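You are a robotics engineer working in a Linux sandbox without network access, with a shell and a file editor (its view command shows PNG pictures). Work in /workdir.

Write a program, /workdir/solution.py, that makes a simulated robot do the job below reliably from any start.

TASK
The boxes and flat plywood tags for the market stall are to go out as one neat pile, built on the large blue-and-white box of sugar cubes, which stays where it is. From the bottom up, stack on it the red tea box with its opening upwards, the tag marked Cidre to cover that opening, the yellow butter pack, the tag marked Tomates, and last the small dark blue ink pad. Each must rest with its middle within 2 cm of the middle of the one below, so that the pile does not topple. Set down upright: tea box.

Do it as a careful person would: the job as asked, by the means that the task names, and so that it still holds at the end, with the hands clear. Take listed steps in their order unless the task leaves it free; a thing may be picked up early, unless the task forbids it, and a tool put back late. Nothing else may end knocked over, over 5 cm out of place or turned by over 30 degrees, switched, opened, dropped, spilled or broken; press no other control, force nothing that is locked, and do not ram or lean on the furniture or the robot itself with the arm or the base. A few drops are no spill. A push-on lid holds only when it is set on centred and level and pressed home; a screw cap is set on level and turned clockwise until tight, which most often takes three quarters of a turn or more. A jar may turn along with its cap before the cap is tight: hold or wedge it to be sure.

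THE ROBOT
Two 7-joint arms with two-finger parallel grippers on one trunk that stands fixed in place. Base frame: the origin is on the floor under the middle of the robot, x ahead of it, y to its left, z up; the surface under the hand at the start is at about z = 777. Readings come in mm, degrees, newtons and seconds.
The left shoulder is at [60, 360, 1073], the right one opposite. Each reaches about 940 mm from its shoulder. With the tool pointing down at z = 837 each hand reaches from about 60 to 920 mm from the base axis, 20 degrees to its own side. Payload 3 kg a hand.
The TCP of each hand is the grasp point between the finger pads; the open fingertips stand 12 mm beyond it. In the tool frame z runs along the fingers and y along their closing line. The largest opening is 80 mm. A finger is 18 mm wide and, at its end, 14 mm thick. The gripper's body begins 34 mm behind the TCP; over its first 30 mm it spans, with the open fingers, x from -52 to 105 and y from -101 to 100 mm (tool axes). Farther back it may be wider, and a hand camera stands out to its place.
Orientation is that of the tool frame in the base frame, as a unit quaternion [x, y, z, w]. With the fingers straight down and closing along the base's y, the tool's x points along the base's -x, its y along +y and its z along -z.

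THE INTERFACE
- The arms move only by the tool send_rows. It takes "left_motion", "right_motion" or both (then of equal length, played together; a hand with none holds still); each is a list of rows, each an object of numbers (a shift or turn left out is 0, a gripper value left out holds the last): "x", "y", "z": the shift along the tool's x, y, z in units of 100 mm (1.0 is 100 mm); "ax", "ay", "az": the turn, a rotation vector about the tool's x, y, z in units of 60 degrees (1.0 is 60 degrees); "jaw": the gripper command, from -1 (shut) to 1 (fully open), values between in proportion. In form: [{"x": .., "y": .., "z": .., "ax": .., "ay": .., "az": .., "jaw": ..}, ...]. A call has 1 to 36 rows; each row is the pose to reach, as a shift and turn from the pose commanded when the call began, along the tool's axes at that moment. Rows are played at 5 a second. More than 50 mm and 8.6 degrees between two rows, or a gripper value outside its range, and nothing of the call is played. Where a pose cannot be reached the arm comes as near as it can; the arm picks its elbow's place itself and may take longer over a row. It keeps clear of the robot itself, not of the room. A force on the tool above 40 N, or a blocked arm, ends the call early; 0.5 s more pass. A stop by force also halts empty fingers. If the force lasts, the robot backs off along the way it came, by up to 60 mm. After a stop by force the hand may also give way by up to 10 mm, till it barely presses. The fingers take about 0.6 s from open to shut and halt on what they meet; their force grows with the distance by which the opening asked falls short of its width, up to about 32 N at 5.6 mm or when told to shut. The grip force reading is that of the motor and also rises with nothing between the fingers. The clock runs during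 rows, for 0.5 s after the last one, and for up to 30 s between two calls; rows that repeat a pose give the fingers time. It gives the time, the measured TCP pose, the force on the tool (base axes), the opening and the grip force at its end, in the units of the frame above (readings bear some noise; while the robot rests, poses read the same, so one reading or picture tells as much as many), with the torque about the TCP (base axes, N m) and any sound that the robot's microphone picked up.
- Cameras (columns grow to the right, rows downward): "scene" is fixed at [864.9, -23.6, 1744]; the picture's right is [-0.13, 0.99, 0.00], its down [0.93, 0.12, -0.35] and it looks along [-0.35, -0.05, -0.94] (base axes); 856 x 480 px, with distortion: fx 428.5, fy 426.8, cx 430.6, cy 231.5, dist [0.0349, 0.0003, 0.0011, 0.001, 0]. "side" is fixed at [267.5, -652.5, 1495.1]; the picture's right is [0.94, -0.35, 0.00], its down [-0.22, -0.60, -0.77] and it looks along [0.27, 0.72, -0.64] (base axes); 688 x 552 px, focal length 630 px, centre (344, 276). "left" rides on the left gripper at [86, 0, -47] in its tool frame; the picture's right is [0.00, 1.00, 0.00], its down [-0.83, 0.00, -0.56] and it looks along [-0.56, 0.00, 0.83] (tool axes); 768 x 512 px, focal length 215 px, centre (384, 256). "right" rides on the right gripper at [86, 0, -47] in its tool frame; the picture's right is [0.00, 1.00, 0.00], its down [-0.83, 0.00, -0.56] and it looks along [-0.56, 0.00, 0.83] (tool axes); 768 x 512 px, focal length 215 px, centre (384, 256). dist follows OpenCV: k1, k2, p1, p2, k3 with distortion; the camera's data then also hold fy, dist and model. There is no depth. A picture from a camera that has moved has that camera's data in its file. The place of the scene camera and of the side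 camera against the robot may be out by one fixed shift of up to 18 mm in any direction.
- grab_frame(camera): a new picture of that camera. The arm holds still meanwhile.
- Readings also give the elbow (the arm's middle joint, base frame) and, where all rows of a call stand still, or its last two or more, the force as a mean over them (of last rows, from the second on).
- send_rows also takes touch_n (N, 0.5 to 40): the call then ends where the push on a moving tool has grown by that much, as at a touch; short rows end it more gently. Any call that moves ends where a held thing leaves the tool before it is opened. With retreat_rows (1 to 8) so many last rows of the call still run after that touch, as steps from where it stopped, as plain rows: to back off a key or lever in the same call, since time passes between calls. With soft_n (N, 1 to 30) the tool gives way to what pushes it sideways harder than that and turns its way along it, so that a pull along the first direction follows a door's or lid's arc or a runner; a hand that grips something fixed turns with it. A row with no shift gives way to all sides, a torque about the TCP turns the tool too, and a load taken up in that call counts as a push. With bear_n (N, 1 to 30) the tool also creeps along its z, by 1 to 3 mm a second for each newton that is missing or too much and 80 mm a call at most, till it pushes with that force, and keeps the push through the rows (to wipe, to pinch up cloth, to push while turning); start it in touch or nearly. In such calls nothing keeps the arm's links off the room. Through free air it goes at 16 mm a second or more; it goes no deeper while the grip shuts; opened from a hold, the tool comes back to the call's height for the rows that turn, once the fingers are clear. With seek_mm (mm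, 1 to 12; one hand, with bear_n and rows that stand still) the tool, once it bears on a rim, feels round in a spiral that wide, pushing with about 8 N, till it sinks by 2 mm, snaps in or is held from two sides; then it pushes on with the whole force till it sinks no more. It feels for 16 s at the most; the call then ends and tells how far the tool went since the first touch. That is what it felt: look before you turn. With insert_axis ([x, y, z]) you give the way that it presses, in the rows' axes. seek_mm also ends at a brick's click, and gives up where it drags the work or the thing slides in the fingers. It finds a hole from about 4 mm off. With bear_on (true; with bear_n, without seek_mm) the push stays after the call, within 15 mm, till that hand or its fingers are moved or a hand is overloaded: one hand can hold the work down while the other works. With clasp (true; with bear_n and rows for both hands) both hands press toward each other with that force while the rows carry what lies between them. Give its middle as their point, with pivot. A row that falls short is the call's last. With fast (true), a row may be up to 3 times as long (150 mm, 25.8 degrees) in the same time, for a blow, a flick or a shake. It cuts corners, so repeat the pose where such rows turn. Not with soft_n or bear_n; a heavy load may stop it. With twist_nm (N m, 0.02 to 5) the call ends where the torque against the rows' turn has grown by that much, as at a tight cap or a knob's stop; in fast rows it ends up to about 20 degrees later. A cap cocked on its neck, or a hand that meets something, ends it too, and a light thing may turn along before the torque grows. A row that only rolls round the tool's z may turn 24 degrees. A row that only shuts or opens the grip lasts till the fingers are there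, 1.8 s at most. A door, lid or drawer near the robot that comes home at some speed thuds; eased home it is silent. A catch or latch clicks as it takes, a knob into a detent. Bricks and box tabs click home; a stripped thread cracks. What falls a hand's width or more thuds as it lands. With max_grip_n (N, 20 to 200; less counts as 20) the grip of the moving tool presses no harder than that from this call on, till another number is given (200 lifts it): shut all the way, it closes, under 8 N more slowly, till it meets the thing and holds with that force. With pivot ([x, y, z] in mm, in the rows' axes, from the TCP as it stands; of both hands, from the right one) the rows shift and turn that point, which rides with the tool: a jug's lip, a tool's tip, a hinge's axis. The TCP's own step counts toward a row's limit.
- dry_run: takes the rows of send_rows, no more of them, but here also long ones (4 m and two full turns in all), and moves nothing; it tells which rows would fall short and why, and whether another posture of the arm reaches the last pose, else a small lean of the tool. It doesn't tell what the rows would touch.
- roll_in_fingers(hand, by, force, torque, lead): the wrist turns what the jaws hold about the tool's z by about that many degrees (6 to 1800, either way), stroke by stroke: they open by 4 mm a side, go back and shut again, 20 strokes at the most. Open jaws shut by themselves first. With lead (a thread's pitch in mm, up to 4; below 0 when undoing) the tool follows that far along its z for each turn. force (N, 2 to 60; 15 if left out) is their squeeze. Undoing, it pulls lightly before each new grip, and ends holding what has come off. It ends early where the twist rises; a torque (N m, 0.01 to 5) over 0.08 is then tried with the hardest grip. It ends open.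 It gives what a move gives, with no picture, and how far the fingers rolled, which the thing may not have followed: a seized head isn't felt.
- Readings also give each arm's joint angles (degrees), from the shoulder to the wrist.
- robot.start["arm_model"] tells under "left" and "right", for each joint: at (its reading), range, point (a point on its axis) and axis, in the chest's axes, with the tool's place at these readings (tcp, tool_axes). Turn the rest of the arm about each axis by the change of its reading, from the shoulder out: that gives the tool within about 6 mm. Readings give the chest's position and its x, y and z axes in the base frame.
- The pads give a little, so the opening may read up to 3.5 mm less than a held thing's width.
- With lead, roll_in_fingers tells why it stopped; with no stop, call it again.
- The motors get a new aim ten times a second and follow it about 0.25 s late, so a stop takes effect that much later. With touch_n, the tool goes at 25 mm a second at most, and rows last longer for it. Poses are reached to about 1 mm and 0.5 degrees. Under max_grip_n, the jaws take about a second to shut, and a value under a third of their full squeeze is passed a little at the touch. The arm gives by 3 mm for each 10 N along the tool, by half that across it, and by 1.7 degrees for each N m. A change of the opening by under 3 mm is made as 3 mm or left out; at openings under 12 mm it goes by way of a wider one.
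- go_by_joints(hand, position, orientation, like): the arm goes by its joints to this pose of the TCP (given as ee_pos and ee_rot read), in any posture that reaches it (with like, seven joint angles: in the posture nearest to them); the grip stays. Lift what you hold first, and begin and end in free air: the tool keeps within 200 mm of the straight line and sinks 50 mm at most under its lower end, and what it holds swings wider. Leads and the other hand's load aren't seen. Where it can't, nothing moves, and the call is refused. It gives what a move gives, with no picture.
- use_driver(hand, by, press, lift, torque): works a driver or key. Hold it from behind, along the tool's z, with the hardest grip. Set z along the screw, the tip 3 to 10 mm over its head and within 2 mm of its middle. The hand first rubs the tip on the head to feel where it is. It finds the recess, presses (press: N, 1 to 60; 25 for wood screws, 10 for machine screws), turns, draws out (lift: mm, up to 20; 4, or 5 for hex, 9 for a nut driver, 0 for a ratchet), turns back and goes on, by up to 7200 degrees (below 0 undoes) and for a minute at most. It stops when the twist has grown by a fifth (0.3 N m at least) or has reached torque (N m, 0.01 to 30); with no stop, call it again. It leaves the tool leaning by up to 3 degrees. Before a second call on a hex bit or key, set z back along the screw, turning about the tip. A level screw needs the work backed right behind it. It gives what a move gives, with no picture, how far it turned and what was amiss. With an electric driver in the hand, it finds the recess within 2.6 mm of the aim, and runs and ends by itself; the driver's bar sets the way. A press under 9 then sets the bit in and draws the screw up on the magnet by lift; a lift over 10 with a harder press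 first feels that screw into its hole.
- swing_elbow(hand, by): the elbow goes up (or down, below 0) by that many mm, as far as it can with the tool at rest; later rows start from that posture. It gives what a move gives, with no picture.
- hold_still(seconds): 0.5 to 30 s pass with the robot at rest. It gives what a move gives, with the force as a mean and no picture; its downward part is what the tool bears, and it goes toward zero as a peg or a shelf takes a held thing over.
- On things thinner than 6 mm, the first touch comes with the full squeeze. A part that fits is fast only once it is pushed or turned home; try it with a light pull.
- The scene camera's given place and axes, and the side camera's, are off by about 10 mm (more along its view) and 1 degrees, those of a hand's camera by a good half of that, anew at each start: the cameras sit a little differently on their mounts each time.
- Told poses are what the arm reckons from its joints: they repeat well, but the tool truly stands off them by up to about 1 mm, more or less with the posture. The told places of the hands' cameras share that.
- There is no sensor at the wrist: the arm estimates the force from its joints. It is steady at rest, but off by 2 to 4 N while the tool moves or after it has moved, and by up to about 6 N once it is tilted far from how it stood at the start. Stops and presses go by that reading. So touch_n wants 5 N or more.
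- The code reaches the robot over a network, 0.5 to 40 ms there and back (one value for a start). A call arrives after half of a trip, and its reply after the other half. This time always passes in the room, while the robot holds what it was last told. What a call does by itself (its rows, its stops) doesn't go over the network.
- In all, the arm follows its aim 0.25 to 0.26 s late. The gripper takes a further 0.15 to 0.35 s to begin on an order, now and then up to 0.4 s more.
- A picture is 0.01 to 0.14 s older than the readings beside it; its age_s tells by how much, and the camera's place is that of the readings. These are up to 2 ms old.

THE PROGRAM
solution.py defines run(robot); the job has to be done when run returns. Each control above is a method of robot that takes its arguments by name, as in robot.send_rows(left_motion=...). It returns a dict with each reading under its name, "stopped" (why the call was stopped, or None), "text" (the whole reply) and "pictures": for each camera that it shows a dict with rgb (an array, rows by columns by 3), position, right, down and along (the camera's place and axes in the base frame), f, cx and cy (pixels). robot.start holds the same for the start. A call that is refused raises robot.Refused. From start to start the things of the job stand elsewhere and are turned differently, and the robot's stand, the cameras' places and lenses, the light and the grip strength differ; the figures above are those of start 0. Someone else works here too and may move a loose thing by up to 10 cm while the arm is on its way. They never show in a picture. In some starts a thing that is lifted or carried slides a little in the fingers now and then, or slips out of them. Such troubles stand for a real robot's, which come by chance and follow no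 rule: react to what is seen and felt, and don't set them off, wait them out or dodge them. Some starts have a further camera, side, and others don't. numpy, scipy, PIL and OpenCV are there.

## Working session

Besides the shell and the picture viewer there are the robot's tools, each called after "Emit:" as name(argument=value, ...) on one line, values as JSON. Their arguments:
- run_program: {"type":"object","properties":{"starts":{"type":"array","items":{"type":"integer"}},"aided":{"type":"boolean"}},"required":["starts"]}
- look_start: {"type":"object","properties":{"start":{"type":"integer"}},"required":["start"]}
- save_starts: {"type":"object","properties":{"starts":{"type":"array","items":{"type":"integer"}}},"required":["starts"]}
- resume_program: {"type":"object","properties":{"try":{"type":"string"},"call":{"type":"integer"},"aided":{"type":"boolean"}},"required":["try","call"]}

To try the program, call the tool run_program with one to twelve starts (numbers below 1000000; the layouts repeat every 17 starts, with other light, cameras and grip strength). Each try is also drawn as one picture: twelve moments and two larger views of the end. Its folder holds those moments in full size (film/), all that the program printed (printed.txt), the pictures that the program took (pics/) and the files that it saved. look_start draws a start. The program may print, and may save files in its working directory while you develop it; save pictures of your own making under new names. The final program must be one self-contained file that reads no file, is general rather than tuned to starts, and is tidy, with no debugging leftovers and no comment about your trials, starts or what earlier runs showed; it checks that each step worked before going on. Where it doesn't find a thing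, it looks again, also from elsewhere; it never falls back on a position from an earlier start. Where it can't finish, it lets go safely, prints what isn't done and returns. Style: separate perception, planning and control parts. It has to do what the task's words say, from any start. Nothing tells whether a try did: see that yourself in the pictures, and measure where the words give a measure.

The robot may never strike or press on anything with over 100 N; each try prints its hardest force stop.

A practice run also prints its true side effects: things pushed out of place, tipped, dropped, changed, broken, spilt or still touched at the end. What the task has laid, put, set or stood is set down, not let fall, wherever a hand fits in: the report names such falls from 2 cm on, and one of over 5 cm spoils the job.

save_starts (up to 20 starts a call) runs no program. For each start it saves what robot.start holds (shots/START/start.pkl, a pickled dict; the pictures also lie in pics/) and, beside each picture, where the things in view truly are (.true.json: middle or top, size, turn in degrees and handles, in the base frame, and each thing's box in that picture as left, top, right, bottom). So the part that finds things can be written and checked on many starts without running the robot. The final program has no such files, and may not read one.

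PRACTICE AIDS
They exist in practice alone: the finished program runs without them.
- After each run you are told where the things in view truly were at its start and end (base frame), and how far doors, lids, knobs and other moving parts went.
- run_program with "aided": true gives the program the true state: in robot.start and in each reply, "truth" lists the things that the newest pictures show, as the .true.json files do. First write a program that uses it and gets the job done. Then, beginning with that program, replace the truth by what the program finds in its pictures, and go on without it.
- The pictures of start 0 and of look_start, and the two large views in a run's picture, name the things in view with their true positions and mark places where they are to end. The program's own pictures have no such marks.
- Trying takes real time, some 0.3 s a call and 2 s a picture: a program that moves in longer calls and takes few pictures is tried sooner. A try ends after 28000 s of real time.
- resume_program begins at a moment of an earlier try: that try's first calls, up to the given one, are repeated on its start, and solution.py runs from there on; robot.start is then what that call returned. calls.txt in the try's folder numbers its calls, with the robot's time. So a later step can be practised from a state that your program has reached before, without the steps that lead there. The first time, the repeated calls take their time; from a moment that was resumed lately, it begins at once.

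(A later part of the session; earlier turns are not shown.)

View /tmp/lay2.png

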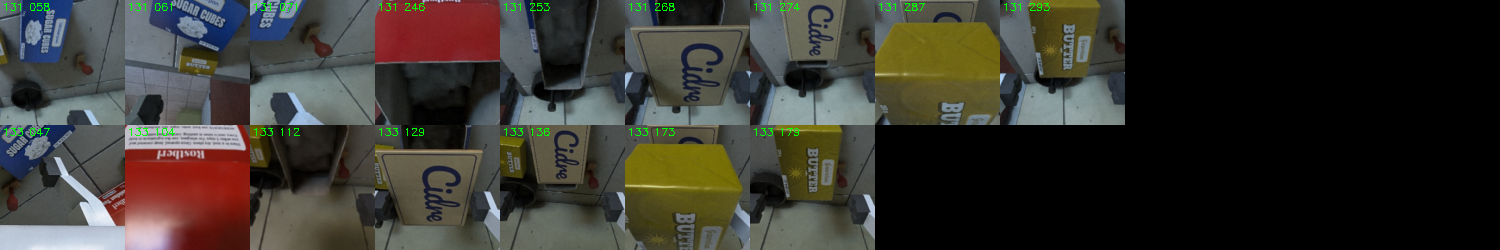

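Emit:
run_program(starts=[134,135,136,137,138,139,140,141,142,143,144,145])

```text
start 134: the program ran to its end; ended at 336 s after 295 calls; force stops 0; side effects: none; picture: runs/025_start134/film.png
truly, at the start (base frame, mm): tea box middle [681.0, 687.0, 816.0], turned -3.0 degrees; sugar box middle [577.0, 536.0, 804.0], turned 94.0 degrees; plywood crate tag middle [418.0, 276.0, 778.0], turned -3.0 degrees; butter pack middle [514.0, 392.0, 797.0], turned -3.0 degrees; plywood crate tag middle [329.0, 531.0, 778.0], turned -3.0 degrees; ink pad middle [480.0, 106.0, 784.0], turned -3.0 degrees; brown door handle middle [874.0, -97.0, 1048.0], turned to -0.0 degrees (shut 0.0, open 35.0); ashtray middle [825.0, 176.0, 821.0], turned -3.0 degrees; clothes peg jaw middle [471.0, 747.0, 782.0], turned to -0.0 degrees (shut 0.0, open 17.0); clothes peg middle [463.0, 750.0, 782.0], turned 72.0 degrees; clothes peg jaw middle [411.0, 763.0, 782.0], turned to -0.0 degrees (shut 0.0, open 17.0); date stamp middle [739.0, 575.0, 813.0], turned -3.0 degrees; clothes peg middle [415.0, 771.0, 782.0], turned -23.0 degrees; clothes peg jaw middle [372.0, 810.0, 782.0], turned to -0.0 degrees (shut 0.0, open 17.0)
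truly, at the end (base frame, mm): tea box middle [576.0, 538.0, 870.0], turned 94.0 degrees; sugar box middle [577.0, 536.0, 804.0], turned 94.0 degrees; plywood crate tag middle [576.0, 537.0, 910.0], turned 94.0 degrees; butter pack middle [576.0, 537.0, 931.0], turned 94.0 degrees; plywood crate tag middle [577.0, 536.0, 953.0], turned 94.0 degrees; ink pad middle [577.0, 536.0, 961.0], turned 94.0 degrees; clothes peg jaw middle [372.0, 810.0, 782.0], turned to -0.0 degrees (shut 0.0, open 17.0); clothes peg jaw middle [411.0, 763.0, 782.0], turned to -0.0 degrees (shut 0.0, open 17.0); clothes peg middle [368.0, 818.0, 782.0], turned 27.0 degrees; clothes peg middle [415.0, 771.0, 782.0], turned -23.0 degrees; clothes peg middle [463.0, 750.0, 782.0], turned 72.0 degrees; clothes peg jaw middle [471.0, 747.0, 782.0], turned to -0.0 degrees (shut 0.0, open 17.0); clothes peg jaw middle [432.0, 847.0, 782.0], turned to -0.0 degrees (shut 0.0, open 17.0); clothes peg middle [432.0, 856.0, 782.0], turned 7.0 degrees
truly, parts that move: brown door handle turns from 0 (shut) to 35 (open) degrees: -0 at the start, -0 to -0 on the way, -0 at the end; clothes peg jaw turns from 0 (shut) to 17 (open) degrees: -0 at the start, -0 to -0 on the way, -0 at the end; clothes peg jaw turns from 0 (shut) to 17 (open) degrees: -0 at the start, -0 to -0 on the way, -0 at the end; clothes peg jaw turns from 0 (shut) to 17 (open) degrees: -0 at the start, -0 to -0 on the way, -0 at the end; clothes peg jaw turns from 0 (shut) to 17 (open) degrees: -0 at the start, -0 to -0 on the way, -0 at the end
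Setback with the tea box: stopped in row 3 (left hand): the held thing left the tool; the commanded pose is now the measured one
Setback with the butter pack: the butter pack does not show where it should be
Setback with the ink pad: stopped in row 4 (left hand): the held thing left the tool; the commanded pose is now the measured one
Setback with the ink pad: stopped in row 3 (left hand): the held thing left the tool; the commanded pose is now the measured one
The pile stands.

start 135: the program ran to its end; ended at 558 s after 360 calls; force stops 0; side effects: none; picture: runs/025_start135/film.png
truly, at the start (base frame, mm): tea box middle [926.0, 107.0, 808.0], turned -38.0 degrees; sugar box middle [818.0, -22.0, 796.0], turned -132.0 degrees; plywood crate tag middle [593.0, 98.0, 770.0], turned -38.0 degrees; butter pack middle [640.0, -329.0, 789.0], turned -38.0 degrees; plywood crate tag middle [453.0, 48.0, 770.0], turned -38.0 degrees; ink pad middle [510.0, -247.0, 776.0], turned -38.0 degrees; clothes peg jaw middle [776.0, 306.0, 774.0], turned to -0.0 degrees (shut 0.0, open 17.0); clothes peg middle [812.0, 266.0, 774.0], turned 37.0 degrees; clothes peg middle [785.0, 310.0, 774.0], turned -58.0 degrees; clothes peg jaw middle [817.0, 258.0, 774.0], turned to -0.0 degrees (shut 0.0, open 17.0); sink light switch middle [783.0, -469.0, 1110.0], turned to -0.0 degrees (shut 0.0, open 50.0); clothes peg jaw middle [771.0, 367.0, 774.0], turned to -0.0 degrees (shut 0.0, open 17.0); clothes peg middle [773.0, 376.0, 774.0], turned -8.0 degrees; clothes peg jaw middle [842.0, 362.0, 774.0], turned to -0.0 degrees (shut 0.0, open 17.0); clothes peg middle [847.0, 370.0, 774.0], turned -28.0 degrees; ashtray middle [776.0, -412.0, 813.0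], turned -38.0 degrees
truly, at the end (base frame, mm): tea box middle [819.0, -23.0, 862.0], turned 48.0 degrees; sugar box middle [818.0, -22.0, 796.0], turned -132.0 degrees; plywood crate tag middle [818.0, -23.0, 902.0], turned 49.0 degrees; butter pack middle [818.0, -25.0, 924.0], turned 49.0 degrees; plywood crate tag middle [817.0, -24.0, 945.0], turned -131.0 degrees; ink pad middle [818.0, -25.0, 953.0], turned 49.0 degrees; sink light switch middle [783.0, -469.0, 1110.0], turned to -0.0 degrees (shut 0.0, open 50.0); brown door handle middle [660.0, -664.0, 1040.0], turned to -0.0 degrees (shut 0.0, open 35.0)
truly, parts that move: clothes peg jaw turns from 0 (shut) to 17 (open) degrees: -0 at the start, -0 to -0 on the way, -0 at the end; clothes peg jaw turns from 0 (shut) to 17 (open) degrees: -0 at the start, -0 to -0 on the way, -0 at the end; sink light switch turns from 0 (shut) to 50 (open) degrees: -0 at the start, -0 to -0 on the way, -0 at the end; clothes peg jaw turns from 0 (shut) to 17 (open) degrees: -0 at the start, -0 to -0 on the way, -0 at the end; clothes peg jaw turns from 0 (shut) to 17 (open) degrees: -0 at the start, -0 to -0 on the way, -0 at the end; brown door handle turns from 0 (shut) to 35 (open) degrees: -0 at the start, -0 to -0 on the way, -0 at the end; clothes peg jaw turns from 0 (shut) to 17 (open) degrees: -0 at the start, -0 to -0 on the way, -0 at the end
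Setback with the tea box: stopped in row 3 (right hand): the held thing left the tool; the commanded pose is now the measured one
Setback with the tea box: stopped in row 2 (right hand): the held thing left the tool; the commanded pose is now the measured one
Setback with the tag Cidre: stopped in row 5 (right hand): the held thing left the tool; the commanded pose is now the measured one
Setback with the tag Cidre: stopped in row 2 (right hand): the held thing left the tool; the commanded pose is now the measured one
Setback with the butter pack: the butter pack does not show where it should be
Setback with the butter pack: the butter pack does not show where it should be
The pile stands.

start 136: the program ran to its end; ended at 248 s after 193 calls; force stops 0; side effects: none; picture: runs/025_start136/film.png
truly, at the start (base frame, mm): tea box middle [855.0, 28.0, 816.0], turned -49.0 degrees; sugar box middle [702.0, -85.0, 804.0], turned -50.0 degrees; plywood crate tag middle [413.0, -27.0, 778.0], turned -49.0 degrees; butter pack middle [741.0, -286.0, 797.0], turned -49.0 degrees; plywood crate tag middle [629.0, 158.0, 778.0], turned -49.0 degrees; ink pad middle [399.0, -109.0, 784.0], turned -49.0 degrees; clothes peg jaw middle [737.0, 171.0, 782.0], turned to -0.0 degrees (shut 0.0, open 17.0); clothes peg middle [746.0, 173.0, 782.0], turned -69.0 degrees; clothes peg jaw middle [742.0, 232.0, 782.0], turned to -0.0 degrees (shut 0.0, open 17.0); clothes peg middle [746.0, 240.0, 782.0], turned -19.0 degrees; clothes peg middle [763.0, 125.0, 782.0], turned 26.0 degrees; clothes peg jaw middle [767.0, 117.0, 782.0], turned to -0.0 degrees (shut 0.0, open 17.0); clothes peg jaw middle [811.0, 214.0, 782.0], turned to -0.0 degrees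 (shut 0.0, open 17.0); clothes peg middle [817.0, 221.0, 782.0], turned -39.0 degrees; date stamp middle [831.0, -195.0, 813.0], turned -49.0 degrees; ashtray middle [741.0, -471.0, 821.0], turned -49.0 degrees
truly, at the end (base frame, mm): tea box middle [703.0, -86.0, 870.0], turned -51.0 degrees; sugar box middle [702.0, -85.0, 804.0], turned -50.0 degrees; plywood crate tag middle [703.0, -86.0, 910.0], turned -50.0 degrees; butter pack middle [702.0, -86.0, 931.0], turned -50.0 degrees; plywood crate tag middle [703.0, -87.0, 953.0], turned -48.0 degrees; ink pad middle [702.0, -86.0, 961.0], turned -48.0 degrees; sink light switch middle [738.0, -528.0, 1118.0], turned to -0.0 degrees (shut 0.0, open 50.0); brown door handle middle [580.0, -697.0, 1048.0], turned to -0.0 degrees (shut 0.0, open 35.0)
truly, parts that move: clothes peg jaw turns from 0 (shut) to 17 (open) degrees: -0 at the start, -0 to -0 on the way, -0 at the end; clothes peg jaw turns from 0 (shut) to 17 (open) degrees: -0 at the start, -0 to -0 on the way, -0 at the end; clothes peg jaw turns from 0 (shut) to 17 (open) degrees: -0 at the start, -0 to -0 on the way, -0 at the end; clothes peg jaw turns from 0 (shut) to 17 (open) degrees: -0 at the start, -0 to -0 on the way, -0 at the end; brown door handle turns from 0 (shut) to 35 (open) degrees: -0 at the start, -0 to -0 on the way, -0 at the end; clothes peg jaw turns from 0 (shut) to 17 (open) degrees: -0 at the start, -0 to -0 on the way, -0 at the end; sink light switch turns from 0 (shut) to 50 (open) degrees: -0 at the start, -0 to -0 on the way, -0 at the end
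The pile stands.

start 137: the program ran to its end; ended at 336 s after 281 calls; force stops 0; side effects: none; picture: runs/025_start137/film.png
truly, at the start (base frame, mm): tea box middle [769.0, 572.0, 810.0], turned -5.0 degrees; sugar box middle [334.0, 493.0, 798.0], turned -98.0 degrees; plywood crate tag middle [369.0, 183.0, 772.0], turned -5.0 degrees; butter pack middle [754.0, 365.0, 791.0], turned -5.0 degrees; plywood crate tag middle [574.0, 647.0, 772.0], turned -5.0 degrees; ink pad middle [390.0, 100.0, 778.0], turned -5.0 degrees; clothes peg jaw middle [447.0, 709.0, 776.0], turned to -0.0 degrees (shut 0.0, open 17.0); clothes peg middle [452.0, 717.0, 776.0], turned -25.0 degrees; clothes peg middle [499.0, 694.0, 776.0], turned 70.0 degrees; clothes peg jaw middle [507.0, 690.0, 776.0], turned to -0.0 degrees (shut 0.0, open 17.0); clothes peg jaw middle [410.0, 757.0, 776.0], turned to -0.0 degrees (shut 0.0, open 17.0); clothes peg middle [406.0, 766.0, 776.0], turned 25.0 degrees; clothes peg jaw middle [471.0, 792.0, 776.0], turned to -0.0 degrees (shut 0.0, open 17.0); clothes peg middle [471.0, 801.0, 776.0], turned 5.0 degrees
truly, at the end (base frame, mm): tea box middle [334.0, 492.0, 864.0], turned -98.0 degrees; sugar box middle [334.0, 493.0, 798.0], turned -98.0 degrees; plywood crate tag middle [335.0, 492.0, 904.0], turned -98.0 degrees; butter pack middle [335.0, 493.0, 926.0], turned -98.0 degrees; plywood crate tag middle [335.0, 493.0, 947.0], turned 82.0 degrees; ink pad middle [335.0, 492.0, 955.0], turned 82.0 degrees; clothes peg middle [406.0, 766.0, 776.0], turned 25.0 degrees; clothes peg jaw middle [410.0, 757.0, 776.0], turned to -0.0 degrees (shut 0.0, open 17.0)
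truly, parts that move: clothes peg jaw turns from 0 (shut) to 17 (open) degrees: -0 at the start, -0 to -0 on the way, -0 at the end; clothes peg jaw turns from 0 (shut) to 17 (open) degrees: -0 at the start, -0 to -0 on the way, -0 at the end; clothes peg jaw turns from 0 (shut) to 17 (open) degrees: -0 at the start, -0 to -0 on the way, -0 at the end; clothes peg jaw turns from 0 (shut) to 17 (open) degrees: -0 at the start, -0 to -0 on the way, -0 at the end; clothes peg jaw turns from 0 (shut) to 17 (open) degrees: -0 at the start, -0 to -0 on the way, -0 at the end
Setback with the ink pad: the ink pad does not show where it should be
Setback with the ink pad: stopped in row 3 (left hand): the held thing left the tool; the commanded pose is now the measured one
The pile stands.

start 138: the program ran to its end; ended at 310 s after 240 calls; force stops 0; side effects: none; picture: runs/025_start138/film.png
truly, at the start (base frame, mm): tea box middle [731.0, 3.0, 808.0], turned -44.0 degrees; sugar box middle [679.0, -147.0, 796.0], turned 124.0 degrees; plywood crate tag middle [448.0, -133.0, 770.0], turned -44.0 degrees; butter pack middle [486.0, -284.0, 789.0], turned -44.0 degrees; plywood crate tag middle [647.0, 138.0, 770.0], turned -44.0 degrees; ink pad middle [356.0, -162.0, 776.0], turned -44.0 degrees; clothes peg jaw middle [730.0, 197.0, 774.0], turned to -0.0 degrees (shut 0.0, open 17.0); clothes peg middle [738.0, 200.0, 774.0], turned -64.0 degrees; clothes peg middle [761.0, 153.0, 774.0], turned 31.0 degrees; clothes peg jaw middle [765.0, 145.0, 774.0], turned to -0.0 degrees (shut 0.0, open 17.0); clothes peg jaw middle [731.0, 258.0, 774.0], turned to -0.0 degrees (shut 0.0, open 17.0); clothes peg middle [734.0, 266.0,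 774.0], turned -14.0 degrees; sink light switch middle [793.0, -503.0, 1110.0], turned to -0.0 degrees (shut 0.0, open 50.0); clothes peg jaw middle [801.0, 246.0, 774.0], turned to -0.0 degrees (shut 0.0, open 17.0); clothes peg middle [806.0, 253.0, 774.0], turned -34.0 degrees; ashtray middle [792.0, -446.0, 813.0], turned -44.0 degrees
truly, at the end (base frame, mm): tea box middle [678.0, -148.0, 862.0], turned -56.0 degrees; sugar box middle [679.0, -147.0, 796.0], turned 124.0 degrees; plywood crate tag middle [679.0, -147.0, 902.0], turned -55.0 degrees; butter pack middle [679.0, -147.0, 924.0], turned -55.0 degrees; plywood crate tag middle [679.0, -148.0, 945.0], turned -54.0 degrees; ink pad middle [679.0, -147.0, 953.0], turned -55.0 degrees; sink light switch middle [793.0, -503.0, 1110.0], turned to -0.0 degrees (shut 0.0, open 50.0); brown door handle middle [650.0, -685.0, 1041.0], turned to -0.0 degrees (shut 0.0, open 35.0)
truly, parts that move: clothes peg jaw turns from 0 (shut) to 17 (open) degrees: -0 at the start, -0 to -0 on the way, -0 at the end; clothes peg jaw turns from 0 (shut) to 17 (open) degrees: -0 at the start, -0 to -0 on the way, -0 at the end; clothes peg jaw turns from 0 (shut) to 17 (open) degrees: -0 at the start, -0 to -0 on the way, -0 at the end; sink light switch turns from 0 (shut) to 50 (open) degrees: -0 at the start, -0 to -0 on the way, -0 at the end; clothes peg jaw turns from 0 (shut) to 17 (open) degrees: -0 at the start, -0 to -0 on the way, -0 at the end; brown door handle turns from 0 (shut) to 35 (open) degrees: -0 at the start, -0 to -0 on the way, -0 at the end
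Setback with the tea box: there is nothing between the fingers
Setback with the tag Tomates: stopped in row 5 (right hand): the held thing left the tool; the commanded pose is now the measured one
The pile stands.

start 139: the program ran to its end; ended at 496 s after 375 calls; force stops 0; side effects: none; picture: runs/025_start139/film.png
truly, at the start (base frame, mm): tea box middle [801.0, -101.0, 810.0], turned -47.0 degrees; sugar box middle [499.0, -184.0, 798.0], turned 68.0 degrees; plywood crate tag middle [437.0, -42.0, 772.0], turned -47.0 degrees; butter pack middle [636.0, -397.0, 791.0], turned -47.0 degrees; plywood crate tag middle [583.0, -22.0, 772.0], turned -47.0 degrees; ink pad middle [382.0, -298.0, 778.0], turned -47.0 degrees; sink light switch middle [718.0, -587.0, 1112.0], turned to -0.0 degrees (shut 0.0, open 50.0); clothes peg jaw middle [668.0, 29.0, 776.0], turned to -0.0 degrees (shut 0.0, open 17.0); clothes peg middle [677.0, 32.0, 776.0], turned -67.0 degrees; clothes peg jaw middle [672.0, 90.0, 776.0], turned to -0.0 degrees (shut 0.0, open 17.0); clothes peg middle [675.0, 98.0, 776.0], turned -17.0 degrees; clothes peg middle [697.0, -16.0, 776.0], turned 28.0 degrees; clothes peg jaw middle [700.0, -24.0, 776.0], turned to -0.0 degrees (shut 0.0, open 17.0); clothes peg jaw middle [741.0, 75.0, 776.0], turned to -0.0 degrees (shut 0.0, open 17.0); brown door handle middle [567.0, -761.0, 1043.0], turned to -0.0 degrees (shut 0.0, open 35.0); clothes peg middle [747.0, 81.0, 776.0], turned -37.0 degrees
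truly, at the end (base frame, mm): tea box middle [500.0, -183.0, 864.0], turned 68.0 degrees; sugar box middle [499.0, -184.0, 798.0], turned 68.0 degrees; plywood crate tag middle [499.0, -182.0, 904.0], turned -112.0 degrees; butter pack middle [499.0, -183.0, 926.0], turned 68.0 degrees; plywood crate tag middle [499.0, -184.0, 947.0], turned -112.0 degrees; ink pad middle [499.0, -187.0, 955.0], turned 68.0 degrees; brown door handle middle [567.0, -761.0, 1043.0], turned to -0.0 degrees (shut 0.0, open 35.0); sink light switch middle [718.0, -587.0, 1112.0], turned to -0.0 degrees (shut 0.0, open 50.0)
truly, parts that move: sink light switch turns from 0 (shut) to 50 (open) degrees: -0 at the start, -0 to -0 on the way, -0 at the end; clothes peg jaw turns from 0 (shut) to 17 (open) degrees: -0 at the start, -0 to -0 on the way, -0 at the end; clothes peg jaw turns from 0 (shut) to 17 (open) degrees: -0 at the start, -0 to -0 on the way, -0 at the end; clothes peg jaw turns from 0 (shut) to 17 (open) degrees: -0 at the start, -0 to -0 on the way, -0 at the end; clothes peg jaw turns from 0 (shut) to 17 (open) degrees: -0 at the start, -0 to -0 on the way, -0 at the end; brown door handle turns from 0 (shut) to 35 (open) degrees: -0 at the start, -0 to -0 on the way, -0 at the end; clothes peg jaw turns from 0 (shut) to 17 (open) degrees: -0 at the start, -0 to -0 on the way, -0 at the end; brown door turns from 0 (shut) to 92 (open) degrees: 0 at the start, 0 to 0 on the way, 0 at the end
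Setback with the ink pad: the ink pad does not show where it should be
Setback with the tea box: stopped in row 5 (right hand): the held thing left the tool; the commanded pose is now the measured one
Setback with the tag Cidre: stopped in row 8 (left hand): the held thing left the tool; the commanded pose is now the measured one
Setback with the tag Cidre: stopped in row 7 (left hand): the held thing left the tool; the commanded pose is now the measured one
Setback with the ink pad: stopped in row 3 (right hand): the held thing left the tool; the commanded pose is now the measured one
Setback with the ink pad: the tag Tomates does not show where it should be
The pile stands.

start 140: the program ran to its end; ended at 321 s after 242 calls; force stops 0; side effects: none; picture: runs/025_start140/film.png
truly, at the start (base frame, mm): tea box middle [629.0, 1026.0, 825.0], turned 5.0 degrees; sugar box middle [574.0, 597.0, 813.0], turned 106.0 degrees; plywood crate tag middle [344.0, 479.0, 787.0], turned 5.0 degrees; butter pack middle [474.0, 386.0, 806.0], turned 5.0 degrees; plywood crate tag middle [377.0, 652.0, 787.0], turned 5.0 degrees; ink pad middle [345.0, 382.0, 793.0], turned 5.0 degrees; sink light switch middle [903.0, 478.0, 1127.0], turned to -0.0 degrees (shut 0.0, open 50.0); brown door middle [968.0, -57.0, 1019.0], turned to 0.0 degrees (shut 0.0, open 92.0); date stamp middle [740.0, 699.0, 822.0], turned 5.0 degrees
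truly, at the end (base frame, mm): tea box middle [576.0, 597.0, 879.0], turned -74.0 degrees; sugar box middle [574.0, 597.0, 813.0], turned 106.0 degrees; plywood crate tag middle [576.0, 599.0, 919.0], turned 106.0 degrees; butter pack middle [576.0, 597.0, 941.0], turned 106.0 degrees; plywood crate tag middle [576.0, 597.0, 962.0], turned -74.0 degrees; ink pad middle [576.0, 594.0, 971.0], turned 105.0 degrees; clothes peg jaw middle [390.0, 843.0, 791.0], turned to -0.0 degrees (shut 0.0, open 17.0); clothes peg middle [393.0, 852.0, 791.0], turned -15.0 degrees; clothes peg jaw middle [345.0, 884.0, 791.0], turned to -0.0 degrees (shut 0.0, open 17.0); clothes peg middle [341.0, 892.0, 791.0], turned 35.0 degrees; clothes peg middle [443.0, 837.0, 791.0], turned 80.0 degrees; clothes peg jaw middle [452.0, 835.0, 791.0], turned to -0.0 degrees (shut 0.0, open 17.0)
truly, parts that move: sink light switch turns from 0 (shut) to 50 (open) degrees: -0 at the start, -0 to -0 on the way, -0 at the end; brown door turns from 0 (shut) to 92 (open) degrees: 0 at the start, 0 to 0 on the way, 0 at the end; clothes peg jaw turns from 0 (shut) to 17 (open) degrees: -0 at the start, -0 to -0 on the way, -0 at the end; clothes peg jaw turns from 0 (shut) to 17 (open) degrees: -0 at the start, -0 to -0 on the way, -0 at the end; brown door handle turns from 0 (shut) to 35 (open) degrees: -0 at the start, -0 to -0 on the way, -0 at the end; clothes peg jaw turns from 0 (shut) to 17 (open) degrees: -0 at the start, -0 to -0 on the way, -0 at the end; clothes peg jaw turns from 0 (shut) to 17 (open) degrees: -0 at the start, -0 to -0 on the way, -0 at the end; clothes peg jaw turns from 0 (shut) to 17 (open) degrees: -0 at the start, -0 to -0 on the way, -0 at the end
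The pile stands.

start 141: the program ran to its end; ended at 293 s after 209 calls; force stops 0; side effects: none; picture: runs/025_start141/film.png
truly, at the start (base frame, mm): tea box middle [880.0, -11.0, 823.0], turned -46.0 degrees; sugar box middle [703.0, -43.0, 811.0], turned -15.0 degrees; plywood crate tag middle [464.0, -10.0, 786.0], turned -46.0 degrees; butter pack middle [473.0, -276.0, 804.0], turned -46.0 degrees; plywood crate tag middle [533.0, 32.0, 786.0], turned -46.0 degrees; ink pad middle [466.0, -130.0, 791.0], turned -46.0 degrees; clothes peg jaw middle [706.0, 208.0, 789.0], turned to -0.0 degrees (shut 0.0, open 17.0); clothes peg middle [715.0, 211.0, 789.0], turned -66.0 degrees; clothes peg middle [735.0, 163.0, 789.0], turned 29.0 degrees; clothes peg jaw middle [739.0, 155.0, 789.0], turned to -0.0 degrees (shut 0.0, open 17.0); clothes peg jaw middle [709.0, 269.0, 789.0], turned to -0.0 degrees (shut 0.0, open 17.0); clothes peg middle [713.0, 277.0, 789.0], turned -16.0 degrees; clothes peg jaw middle [779.0, 254.0, 789.0], turned to -0.0 degrees (shut 0.0, open 17.0); clothes peg middle [785.0, 261.0, 789.0], turned -36.0 degrees; brown door handle middle [583.0, -660.0, 1056.0], turned to -0.0 degrees (shut 0.0, open 35.0); ashtray middle [734.0, -427.0, 828.0], turned -46.0 degrees
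truly, at the end (base frame, mm): tea box middle [701.0, -42.0, 877.0], turned -14.0 degrees; sugar box middle [703.0, -43.0, 811.0], turned -15.0 degrees; plywood crate tag middle [703.0, -42.0, 918.0], turned -13.0 degrees; butter pack middle [702.0, -41.0, 939.0], turned -14.0 degrees; plywood crate tag middle [704.0, -42.0, 960.0], turned -14.0 degrees; ink pad middle [703.0, -42.0, 969.0], turned -14.0 degrees; sink light switch middle [733.0, -484.0, 1125.0], turned to -0.0 degrees (shut 0.0, open 50.0); brown door handle middle [583.0, -660.0, 1056.0], turned to -0.0 degrees (shut 0.0, open 35.0)
truly, parts that move: clothes peg jaw turns from 0 (shut) to 17 (open) degrees: -0 at the start, -0 to -0 on the way, -0 at the end; clothes peg jaw turns from 0 (shut) to 17 (open) degrees: -0 at the start, -0 to -0 on the way, -0 at the end; clothes peg jaw turns from 0 (shut) to 17 (open) degrees: -0 at the start, -0 to -0 on the way, -0 at the end; clothes peg jaw turns from 0 (shut) to 17 (open) degrees: -0 at the start, -0 to -0 on the way, -0 at the end; brown door handle turns from 0 (shut) to 35 (open) degrees: -0 at the start, -0 to -0 on the way, -0 at the end; sink light switch turns from 0 (shut) to 50 (open) degrees: -0 at the start, -0 to -0 on the way, -0 at the end
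Setback with the butter pack: the butter pack does not show where it should be
The pile stands.

start 142: the program ran to its end; ended at 354 s after 222 calls; force stops 1, the hardest at 40 N; side effects: none; picture: runs/025_start142/film.png
truly, at the start (base frame, mm): tea box middle [740.0, 121.0, 810.0], turned -42.0 degrees; sugar box middle [789.0, -92.0, 798.0], turned -130.0 degrees; plywood crate tag middle [570.0, -2.0, 773.0], turned -42.0 degrees; butter pack middle [664.0, -156.0, 791.0], turned -42.0 degrees; plywood crate tag middle [627.0, 77.0, 773.0], turned -42.0 degrees; ink pad middle [534.0, -58.0, 778.0], turned -42.0 degrees; clothes peg jaw middle [787.0, 303.0, 776.0], turned to -0.0 degrees (shut 0.0, open 17.0)
truly, at the end (base frame, mm): tea box middle [790.0, -93.0, 864.0], turned -9.0 degrees; sugar box middle [789.0, -92.0, 798.0], turned -130.0 degrees; plywood crate tag middle [790.0, -93.0, 904.0], turned 171.0 degrees; butter pack middle [790.0, -93.0, 926.0], turned -9.0 degrees; plywood crate tag middle [790.0, -94.0, 947.0], turned -9.0 degrees; ink pad middle [792.0, -93.0, 956.0], turned -9.0 degrees; brown door handle middle [746.0, -592.0, 1043.0], turned to -0.0 degrees (shut 0.0, open 35.0)
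truly, parts that move: clothes peg jaw turns from 0 (shut) to 17 (open) degrees: -0 at the start, -0 to -0 on the way, -0 at the end; brown door handle turns from 0 (shut) to 35 (open) degrees: -0 at the start, -0 to -0 on the way, -0 at the end; clothes peg jaw turns from 0 (shut) to 17 (open) degrees: -0 at the start, -0 to -0 on the way, -0 at the end; clothes peg jaw turns from 0 (shut) to 17 (open) degrees: -0 at the start, -0 to -0 on the way, -0 at the end; clothes peg jaw turns from 0 (shut) to 17 (open) degrees: -0 at the start, -0 to -0 on the way, -0 at the end; clothes peg jaw turns from 0 (shut) to 17 (open) degrees: -0 at the start, -0 to -0 on the way, -0 at the end
Setback with the ink pad: the ink pad does not show where it should be
The pile stands.

start 143: the program ran to its end; ended at 268 s after 199 calls; force stops 0; side effects: none; picture: runs/025_start143/film.png
truly, at the start (base frame, mm): tea box middle [875.0, 115.0, 808.0], turned -40.0 degrees; sugar box middle [714.0, -79.0, 796.0], turned -34.0 degrees; plywood crate tag middle [665.0, 168.0, 770.0], turned -40.0 degrees; butter pack middle [700.0, -253.0, 789.0], turned -40.0 degrees; plywood crate tag middle [552.0, 211.0, 770.0], turned -40.0 degrees; ink pad middle [576.0, -132.0, 776.0], turned -40.0 degrees; clothes peg jaw middle [733.0, 262.0, 774.0], turned to -0.0 degrees (shut 0.0, open 17.0); clothes peg middle [742.0, 266.0, 774.0], turned -60.0 degrees; sink light switch middle [785.0, -425.0, 1110.0], turned to -0.0 degrees (shut 0.0, open 50.0); clothes peg middle [767.0, 221.0, 774.0], turned 35.0 degrees; clothes peg jaw middle [772.0, 213.0, 774.0], turned to -0.0 degrees (shut 0.0, open 17.0); clothes peg jaw middle [731.0, 323.0, 774.0],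 turned to -0.0 degrees (shut 0.0, open 17.0); clothes peg middle [733.0, 332.0, 774.0], turned -10.0 degrees; clothes peg jaw middle [801.0, 316.0, 774.0], turned to -0.0 degrees (shut 0.0, open 17.0); clothes peg middle [806.0, 323.0, 774.0], turned -30.0 degrees; brown door handle middle [654.0, -615.0, 1041.0], turned to -0.0 degrees (shut 0.0, open 35.0)
truly, at the end (base frame, mm): tea box middle [716.0, -78.0, 862.0], turned -34.0 degrees; sugar box middle [714.0, -79.0, 796.0], turned -34.0 degrees; plywood crate tag middle [714.0, -79.0, 902.0], turned -33.0 degrees; butter pack middle [712.0, -77.0, 924.0], turned -33.0 degrees; plywood crate tag middle [713.0, -78.0, 945.0], turned -33.0 degrees; ink pad middle [712.0, -79.0, 954.0], turned -33.0 degrees; brown door handle middle [654.0, -615.0, 1041.0], turned to -0.0 degrees (shut 0.0, open 35.0); sink light switch middle [785.0, -425.0, 1110.0], turned to -0.0 degrees (shut 0.0, open 50.0)
truly, parts that move: clothes peg jaw turns from 0 (shut) to 17 (open) degrees: -0 at the start, -0 to -0 on the way, -0 at the end; sink light switch turns from 0 (shut) to 50 (open) degrees: -0 at the start, -0 to -0 on the way, -0 at the end; clothes peg jaw turns from 0 (shut) to 17 (open) degrees: -0 at the start, -0 to -0 on the way, -0 at the end; clothes peg jaw turns from 0 (shut) to 17 (open) degrees: -0 at the start, -0 to -0 on the way, -0 at the end; clothes peg jaw turns from 0 (shut) to 17 (open) degrees: -0 at the start, -0 to -0 on the way, -0 at the end; brown door handle turns from 0 (shut) to 35 (open) degrees: -0 at the start, -0 to -0 on the way, -0 at the end; clothes peg jaw turns from 0 (shut) to 17 (open) degrees: -0 at the start, -0 to -0 on the way, -0 at the end; brown door turns from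 0 (shut) to 92 (open) degrees: 0 at the start, 0 to 0 on the way, 0 at the end
The pile stands.

start 144: the program ran to its end; ended at 298 s after 237 calls; force stops 0; side effects: none; picture: runs/025_start144/film.png
truly, at the start (base frame, mm): tea box middle [830.0, -184.0, 809.0], turned -45.0 degrees; sugar box middle [613.0, -199.0, 797.0], turned 41.0 degrees; plywood crate tag middle [592.0, 34.0, 771.0], turned -45.0 degrees; butter pack middle [504.0, -421.0, 790.0], turned -45.0 degrees; plywood crate tag middle [524.0, -86.0, 771.0], turned -45.0 degrees; ink pad middle [301.0, -99.0, 777.0], turned -45.0 degrees; sink light switch middle [696.0, -538.0, 1111.0], turned to -0.0 degrees (shut 0.0, open 50.0); ashtray middle [696.0, -482.0, 814.0], turned -45.0 degrees; brown door handle middle [550.0, -717.0, 1041.0], turned to -0.0 degrees (shut 0.0, open 35.0); clothes peg jaw middle [660.0, 107.0, 775.0], turned to -0.0 degrees (shut 0.0, open 17.0); clothes peg middle [668.0, 110.0, 775.0], turned -65.0 degrees; clothes peg middle [690.0, 63.0, 775.0], turned 30.0 degrees; clothes peg jaw middle [694.0, 55.0, 775.0], turned to -0.0 degrees (shut 0.0, open 17.0); date stamp middle [777.0, -253.0, 806.0], turned -45.0 degrees; clothes peg jaw middle [662.0, 168.0, 775.0], turned to -0.0 degrees (shut 0.0, open 17.0); clothes peg middle [665.0, 176.0, 775.0], turned -15.0 degrees
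truly, at the end (base frame, mm): tea box middle [614.0, -197.0, 863.0], turned 41.0 degrees; sugar box middle [613.0, -199.0, 797.0], turned 41.0 degrees; plywood crate tag middle [613.0, -197.0, 903.0], turned 41.0 degrees; butter pack middle [612.0, -198.0, 924.0], turned 41.0 degrees; plywood crate tag middle [612.0, -197.0, 946.0], turned 41.0 degrees; ink pad middle [612.0, -197.0, 954.0], turned -139.0 degrees; sink light switch middle [696.0, -538.0, 1111.0], turned to -0.0 degrees (shut 0.0, open 50.0); brown door handle middle [550.0, -717.0, 1041.0], turned to -0.0 degrees (shut 0.0, open 35.0)
truly, parts that move: sink light switch turns from 0 (shut) to 50 (open) degrees: -0 at the start, -0 to -0 on the way, -0 at the end; brown door handle turns from 0 (shut) to 35 (open) degrees: -0 at the start, -0 to -0 on the way, -0 at the end; clothes peg jaw turns from 0 (shut) to 17 (open) degrees: -0 at the start, -0 to -0 on the way, -0 at the end; clothes peg jaw turns from 0 (shut) to 17 (open) degrees: -0 at the start, -0 to -0 on the way, -0 at the end; clothes peg jaw turns from 0 (shut) to 17 (open) degrees: -0 at the start, -0 to -0 on the way, -0 at the end; clothes peg jaw turns from 0 (shut) to 17 (open) degrees: -0 at the start, -0 to -0 on the way, -0 at the end
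Setback with the butter pack: stopped in row 3 (right hand): the held thing left the tool; the commanded pose is now the measured one
The pile stands.

start 145: the program ran to its end; ended at 280 s after 209 calls; force stops 0; side effects: none; picture: runs/025_start145/film.png
truly, at the start (base frame, mm): tea box middle [698.0, 653.0, 825.0], turned -4.0 degrees; sugar box middle [658.0, 318.0, 813.0], turned 44.0 degrees; plywood crate tag middle [410.0, 331.0, 788.0], turned -4.0 degrees; butter pack middle [635.0, 152.0, 806.0], turned -4.0 degrees; plywood crate tag middle [456.0, 468.0, 788.0], turned -4.0 degrees; ink pad middle [446.0, 214.0, 793.0], turned -4.0 degrees; clothes peg jaw middle [480.0, 576.0, 791.0], turned to -0.0 degrees (shut 0.0, open 17.0); clothes peg middle [485.0, 584.0, 791.0], turned -24.0 degrees; clothes peg jaw middle [442.0, 623.0, 791.0], turned to -0.0 degrees (shut 0.0, open 17.0); clothes peg middle [439.0, 631.0, 791.0], turned 26.0 degrees; clothes peg middle [532.0, 561.0, 791.0], turned 71.0 degrees; clothes peg jaw middle [540.0, 558.0, 791.0], turned to -0.0 degrees (shut 0.0, open 17.0); clothes peg jaw middle [503.0, 659.0, 791.0], turned to -0.0 degrees (shut 0.0, open 17.0); clothes peg middle [503.0, 668.0, 791.0], turned 6.0 degrees; sink light switch middle [934.0, 115.0, 1127.0], turned to -0.0 degrees (shut 0.0, open 50.0); brown door handle middle [942.0, -116.0, 1058.0], turned to -0.0 degrees (shut 0.0, open 35.0)
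truly, at the end (base frame, mm): tea box middle [659.0, 320.0, 879.0], turned 44.0 degrees; sugar box middle [658.0, 318.0, 813.0], turned 44.0 degrees; plywood crate tag middle [658.0, 319.0, 919.0], turned 44.0 degrees; butter pack middle [656.0, 320.0, 941.0], turned 44.0 degrees; plywood crate tag middle [657.0, 320.0, 962.0], turned 45.0 degrees; ink pad middle [657.0, 320.0, 971.0], turned 45.0 degrees; clothes peg middle [439.0, 631.0, 791.0], turned 26.0 degrees; clothes peg jaw middle [442.0, 623.0, 791.0], turned to -0.0 degrees (shut 0.0, open 17.0); clothes peg jaw middle [480.0, 576.0, 791.0], turned to -0.0 degrees (shut 0.0, open 17.0); clothes peg middle [485.0, 584.0, 791.0], turned -24.0 degrees; clothes peg jaw middle [503.0, 659.0, 791.0], turned to -0.0 degrees (shut 0.0, open 17.0); clothes peg middle [503.0, 668.0, 791.0], turned 6.0 degrees; clothes peg middle [532.0, 561.0, 791.0], turned 71.0 degrees; clothes peg jaw middle [540.0, 558.0, 791.0], turned to -0.0 degrees (shut 0.0, open 17.0)
truly, parts that move: clothes peg jaw turns from 0 (shut) to 17 (open) degrees: -0 at the start, -0 to -0 on the way, -0 at the end; clothes peg jaw turns from 0 (shut) to 17 (open) degrees: -0 at the start, -0 to -0 on the way, -0 at the end; clothes peg jaw turns from 0 (shut) to 17 (open) degrees: -0 at the start, -0 to -0 on the way, -0 at the end; clothes peg jaw turns from 0 (shut) to 17 (open) degrees: -0 at the start, -0 to -0 on the way, -0 at the end; sink light switch turns from 0 (shut) to 50 (open) degrees: -0 at the start, -0 to -0 on the way, -0 at the end; brown door handle turns from 0 (shut) to 35 (open) degrees: -0 at the start, -0 to -0 on the way, -0 at the end; clothes peg jaw turns from 0 (shut) to 17 (open) degrees: -0 at the start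, -0 to -0 on the way, -0 at the end
Setback with the butter pack: the butter pack does not show where it should be
The pile stands.
```

```bash
cd /workdir && python3 tools/layers.py /tmp/lay.png 025_start134:577,536,804 025_start135:818,-22,796 025_start136:702,-85,804 025_start137:334,493,798 025_start138:679,-147,796 025_start139:499,-184,798 025_start140:574,597,813 025_start141:703,-43,811 025_start142:789,-92,798 025_start143:714,-79,796 025_start144:613,-199,797 025_start145:658,318,813; cat runs/025_start142/printed.txt; grep -v -E "s (send_rows|dry_run|grab_frame)$" runs/025_start142/calls.txt; cat src/50_spy.py
```

```text
Setback with the ink pad: the ink pad does not show where it should be
The pile stands.

# ---- development only ----
import pickle, time, inspect, traceback
LOG=[]; G={}
np.set_printoptions(suppress=True,linewidth=200)
def _tb(t):
    c=np.array(t['centre']); c[2]=np.mean(t['foot_top_z']); return Box(level_pose(c,t['yaw']),np.array(t['size']))
def _cmp(name,b):
    T=[t for t in G['spy'].truth or [] if 'size' in t and (t['name']==name or ('tag' in t['name'] and name in TAGS))]
    s='at %s yaw %.0f tilt %.0f'%(b.centre.round(),b.yaw,b.tilt)+('' if b.is_upright else ' LIE%s'%(b.look.lie,))
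    if not T: return s+' (no truth)'
    t=min(T,key=lambda t:np.linalg.norm(_tb(t).centre-b.centre)); e=localise(_tb(t).pose,b.centre)
    return s+' err %s %.1f ttilt %s%s'%(e.round(1),wrap(b.yaw-t['yaw'],180),t['tilt'],' BIGERR' if np.linalg.norm(e)>8 else '')
def _sc(sc): return dict(things={n:(b.pose,b.size,LOOKS[n].index(b.look)) for n,b in sc.things.items()},outline=sc.outline,floor=sc.floor)
class Spy:
    def __init__(s,robot): s._r=robot; s.start=robot.start; s.Refused=robot.Refused; s.n=0; s.last=robot.start; s.truth=robot.start.get('truth'); s.at={}
    def __getattr__(s,k):
        f=getattr(s._r,k)
        def g(**kw):
            o=f(**kw); s.n+=1
            if 'time_s' in o and 'left_ee_pos' in o: s.last=o
            if k=='send_rows':
                side='left' if 'left_motion' in kw else 'right'
                print(f"   #{s.n} t={o['time_s']} {side[0]} n={len(kw[side+'_motion'])} {o[side+'_ee_pos']} F={o[side+'_wrist_force']} w={o[side+'_grip_width']} g={o[side+'_grip_force']}",(o['stopped'] or '')[:70],o.get('heard') or '')
            if k=='dry_run' and 'every' not in o['text']: print('  dry',o['text'][:200])
            if k=='grab_frame':
                s.truth=o.get('truth'); job=G['job']
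                note='/'.join(f.function for f in inspect.stack()[2:6] if f.function in vars(Job))
                for t in s.truth or []:
                    if t['name'] in PILE:
                        n=t['name']
                        if n in s.at and np.linalg.norm(np.subtract(t['centre'],s.at[n][0]))>4 and (n!=G.get('cur') and n!=s.at[n][1] or 'reach_for' in note): print('  !! MOVED',n,s.at[n][0],'->',t['centre'],note)
                        s.at[n]=(t['centre'],G.get('cur'))
                c=kw['camera']; p=dict(o['pictures'][c]); p['rgb']=cv2.imencode('.png',p['rgb'])[1]
                LOG.append(dict(n=s.n,cam=c,pic=p,truth=s.truth,note=f"{G.get('cur')}:{note}",scene=_sc(job.scene),cams={k:(a.camera.mount,a.camera.white) for k,a in job.arms.items()},read={a:b for a,b in s.last.items() if a not in('pictures','text','truth')}))
            return o
        return g
def _wrap(owner,name,after):
    f=owner[name] if isinstance(owner,dict) else getattr(owner,name)
    def g(*a,**k):
        t0=time.process_time(); r=f(*a,**k); after(r,time.process_time()-t0,*a); return r
    owner.__setitem__(name,g) if isinstance(owner,dict) else setattr(owner,name,g)
def _name(b): return b.name
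def _s(s): return 'sup %.2f ov %.2f merit %.2f'%(s.support,s.overlap,s.merit)
_wrap(globals(),'find',lambda r,t,v,*a:print('  FIND #%d'%G['spy'].n,_name(r.thing),len(v),'views',_s(r),_cmp(_name(r.thing),r.thing),r.thing.size.round(),'%.1fs'%t))
_wrap(globals(),'track',lambda r,t,v,g,f,*a:print('  TRACK #%d'%G['spy'].n,_name(r.thing),'held' if f is PINCHED else len(v),_s(r),'gap %.1f %.1f'%pose_gap(g.pose,r.thing.pose),_cmp(_name(r.thing),r.thing)))
_wrap(globals(),'lettering_aspect',lambda r,t,v,tag,sc:print('  LETTER',r,tag.centre.round()))
_wrap(globals(),'map_counter',lambda r,t,v,m:print('  COUNTER',len(v),'views',round(r.floor,1),[x['foot_top_z'][0] for x in G['spy'].truth or [] if x['name']==SUGAR],'%.1fs'%t))
_wrap(Job,'map_clutter',lambda r,t,job,v:print('  CLUTTER #%d'%G['spy'].n,len(job.scene.clutter),'%.1fs'%t))
_wrap(Arm,'lower',lambda r,t,a,p:print('  LOWER early %.1f'%(a.pose-p)[2,3]))
def _plan(m,t,job,_):
    if m is None: return print('NO PLAN')
    G['cur']=m.name; box=job.scene.things[m.name]
    print('PLAN #%d'%G['spy'].n,m.name,'PUSH' if m.pushing else 'STACK' if is_stacked(job.scene.with_thing(m.name,box.at(m.goal)),m.name,5) else 'REMOVE',m.side,'cost %.1f'%m.cost,'grip',localise(box.pose,m.start[:3,3]).round(),np.round(tool_angles(m.start)),np.round(tool_angles(m.end)),'by',(m.goal-box.pose)[:3,3].round(),round(m.opening),'%.1fs'%t)
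_wrap(Job,'choose',_plan)
_accept=Job.accept
def _acc(job,name,s,w):
    if w<.5: print('  CONFIRM',name,_s(s),'gap %.1f %.1f'%pose_gap(job.scene.things[name].pose,s.thing.pose),_cmp(name,s.thing))
    return _accept(job,name,s,w)
Job.accept=_acc
_wrap(Job,'__init__',lambda r,t,job,robot:G.update(job=job))
_run=run
def run(robot):
    G['spy']=Spy(robot)
    try: _run(G['spy'])
    except Exception: print('CRASH',traceback.format_exc())
    st=dict(robot.start); st['pictures']={c:{**p,'rgb':cv2.imencode('.png',p['rgb'])[1]} for c,p in st['pictures'].items()}
    st['clutter']=G['job'].scene.clutter; st['scene']=_sc(G['job'].scene)
    pickle.dump(st,open('start.pkl','wb'))
    for i in range(0,len(LOG),20): pickle.dump(LOG[i:i+20],open(f'log{i//20}.pkl','wb'))
    print('\n'*3+' '*2500)
```

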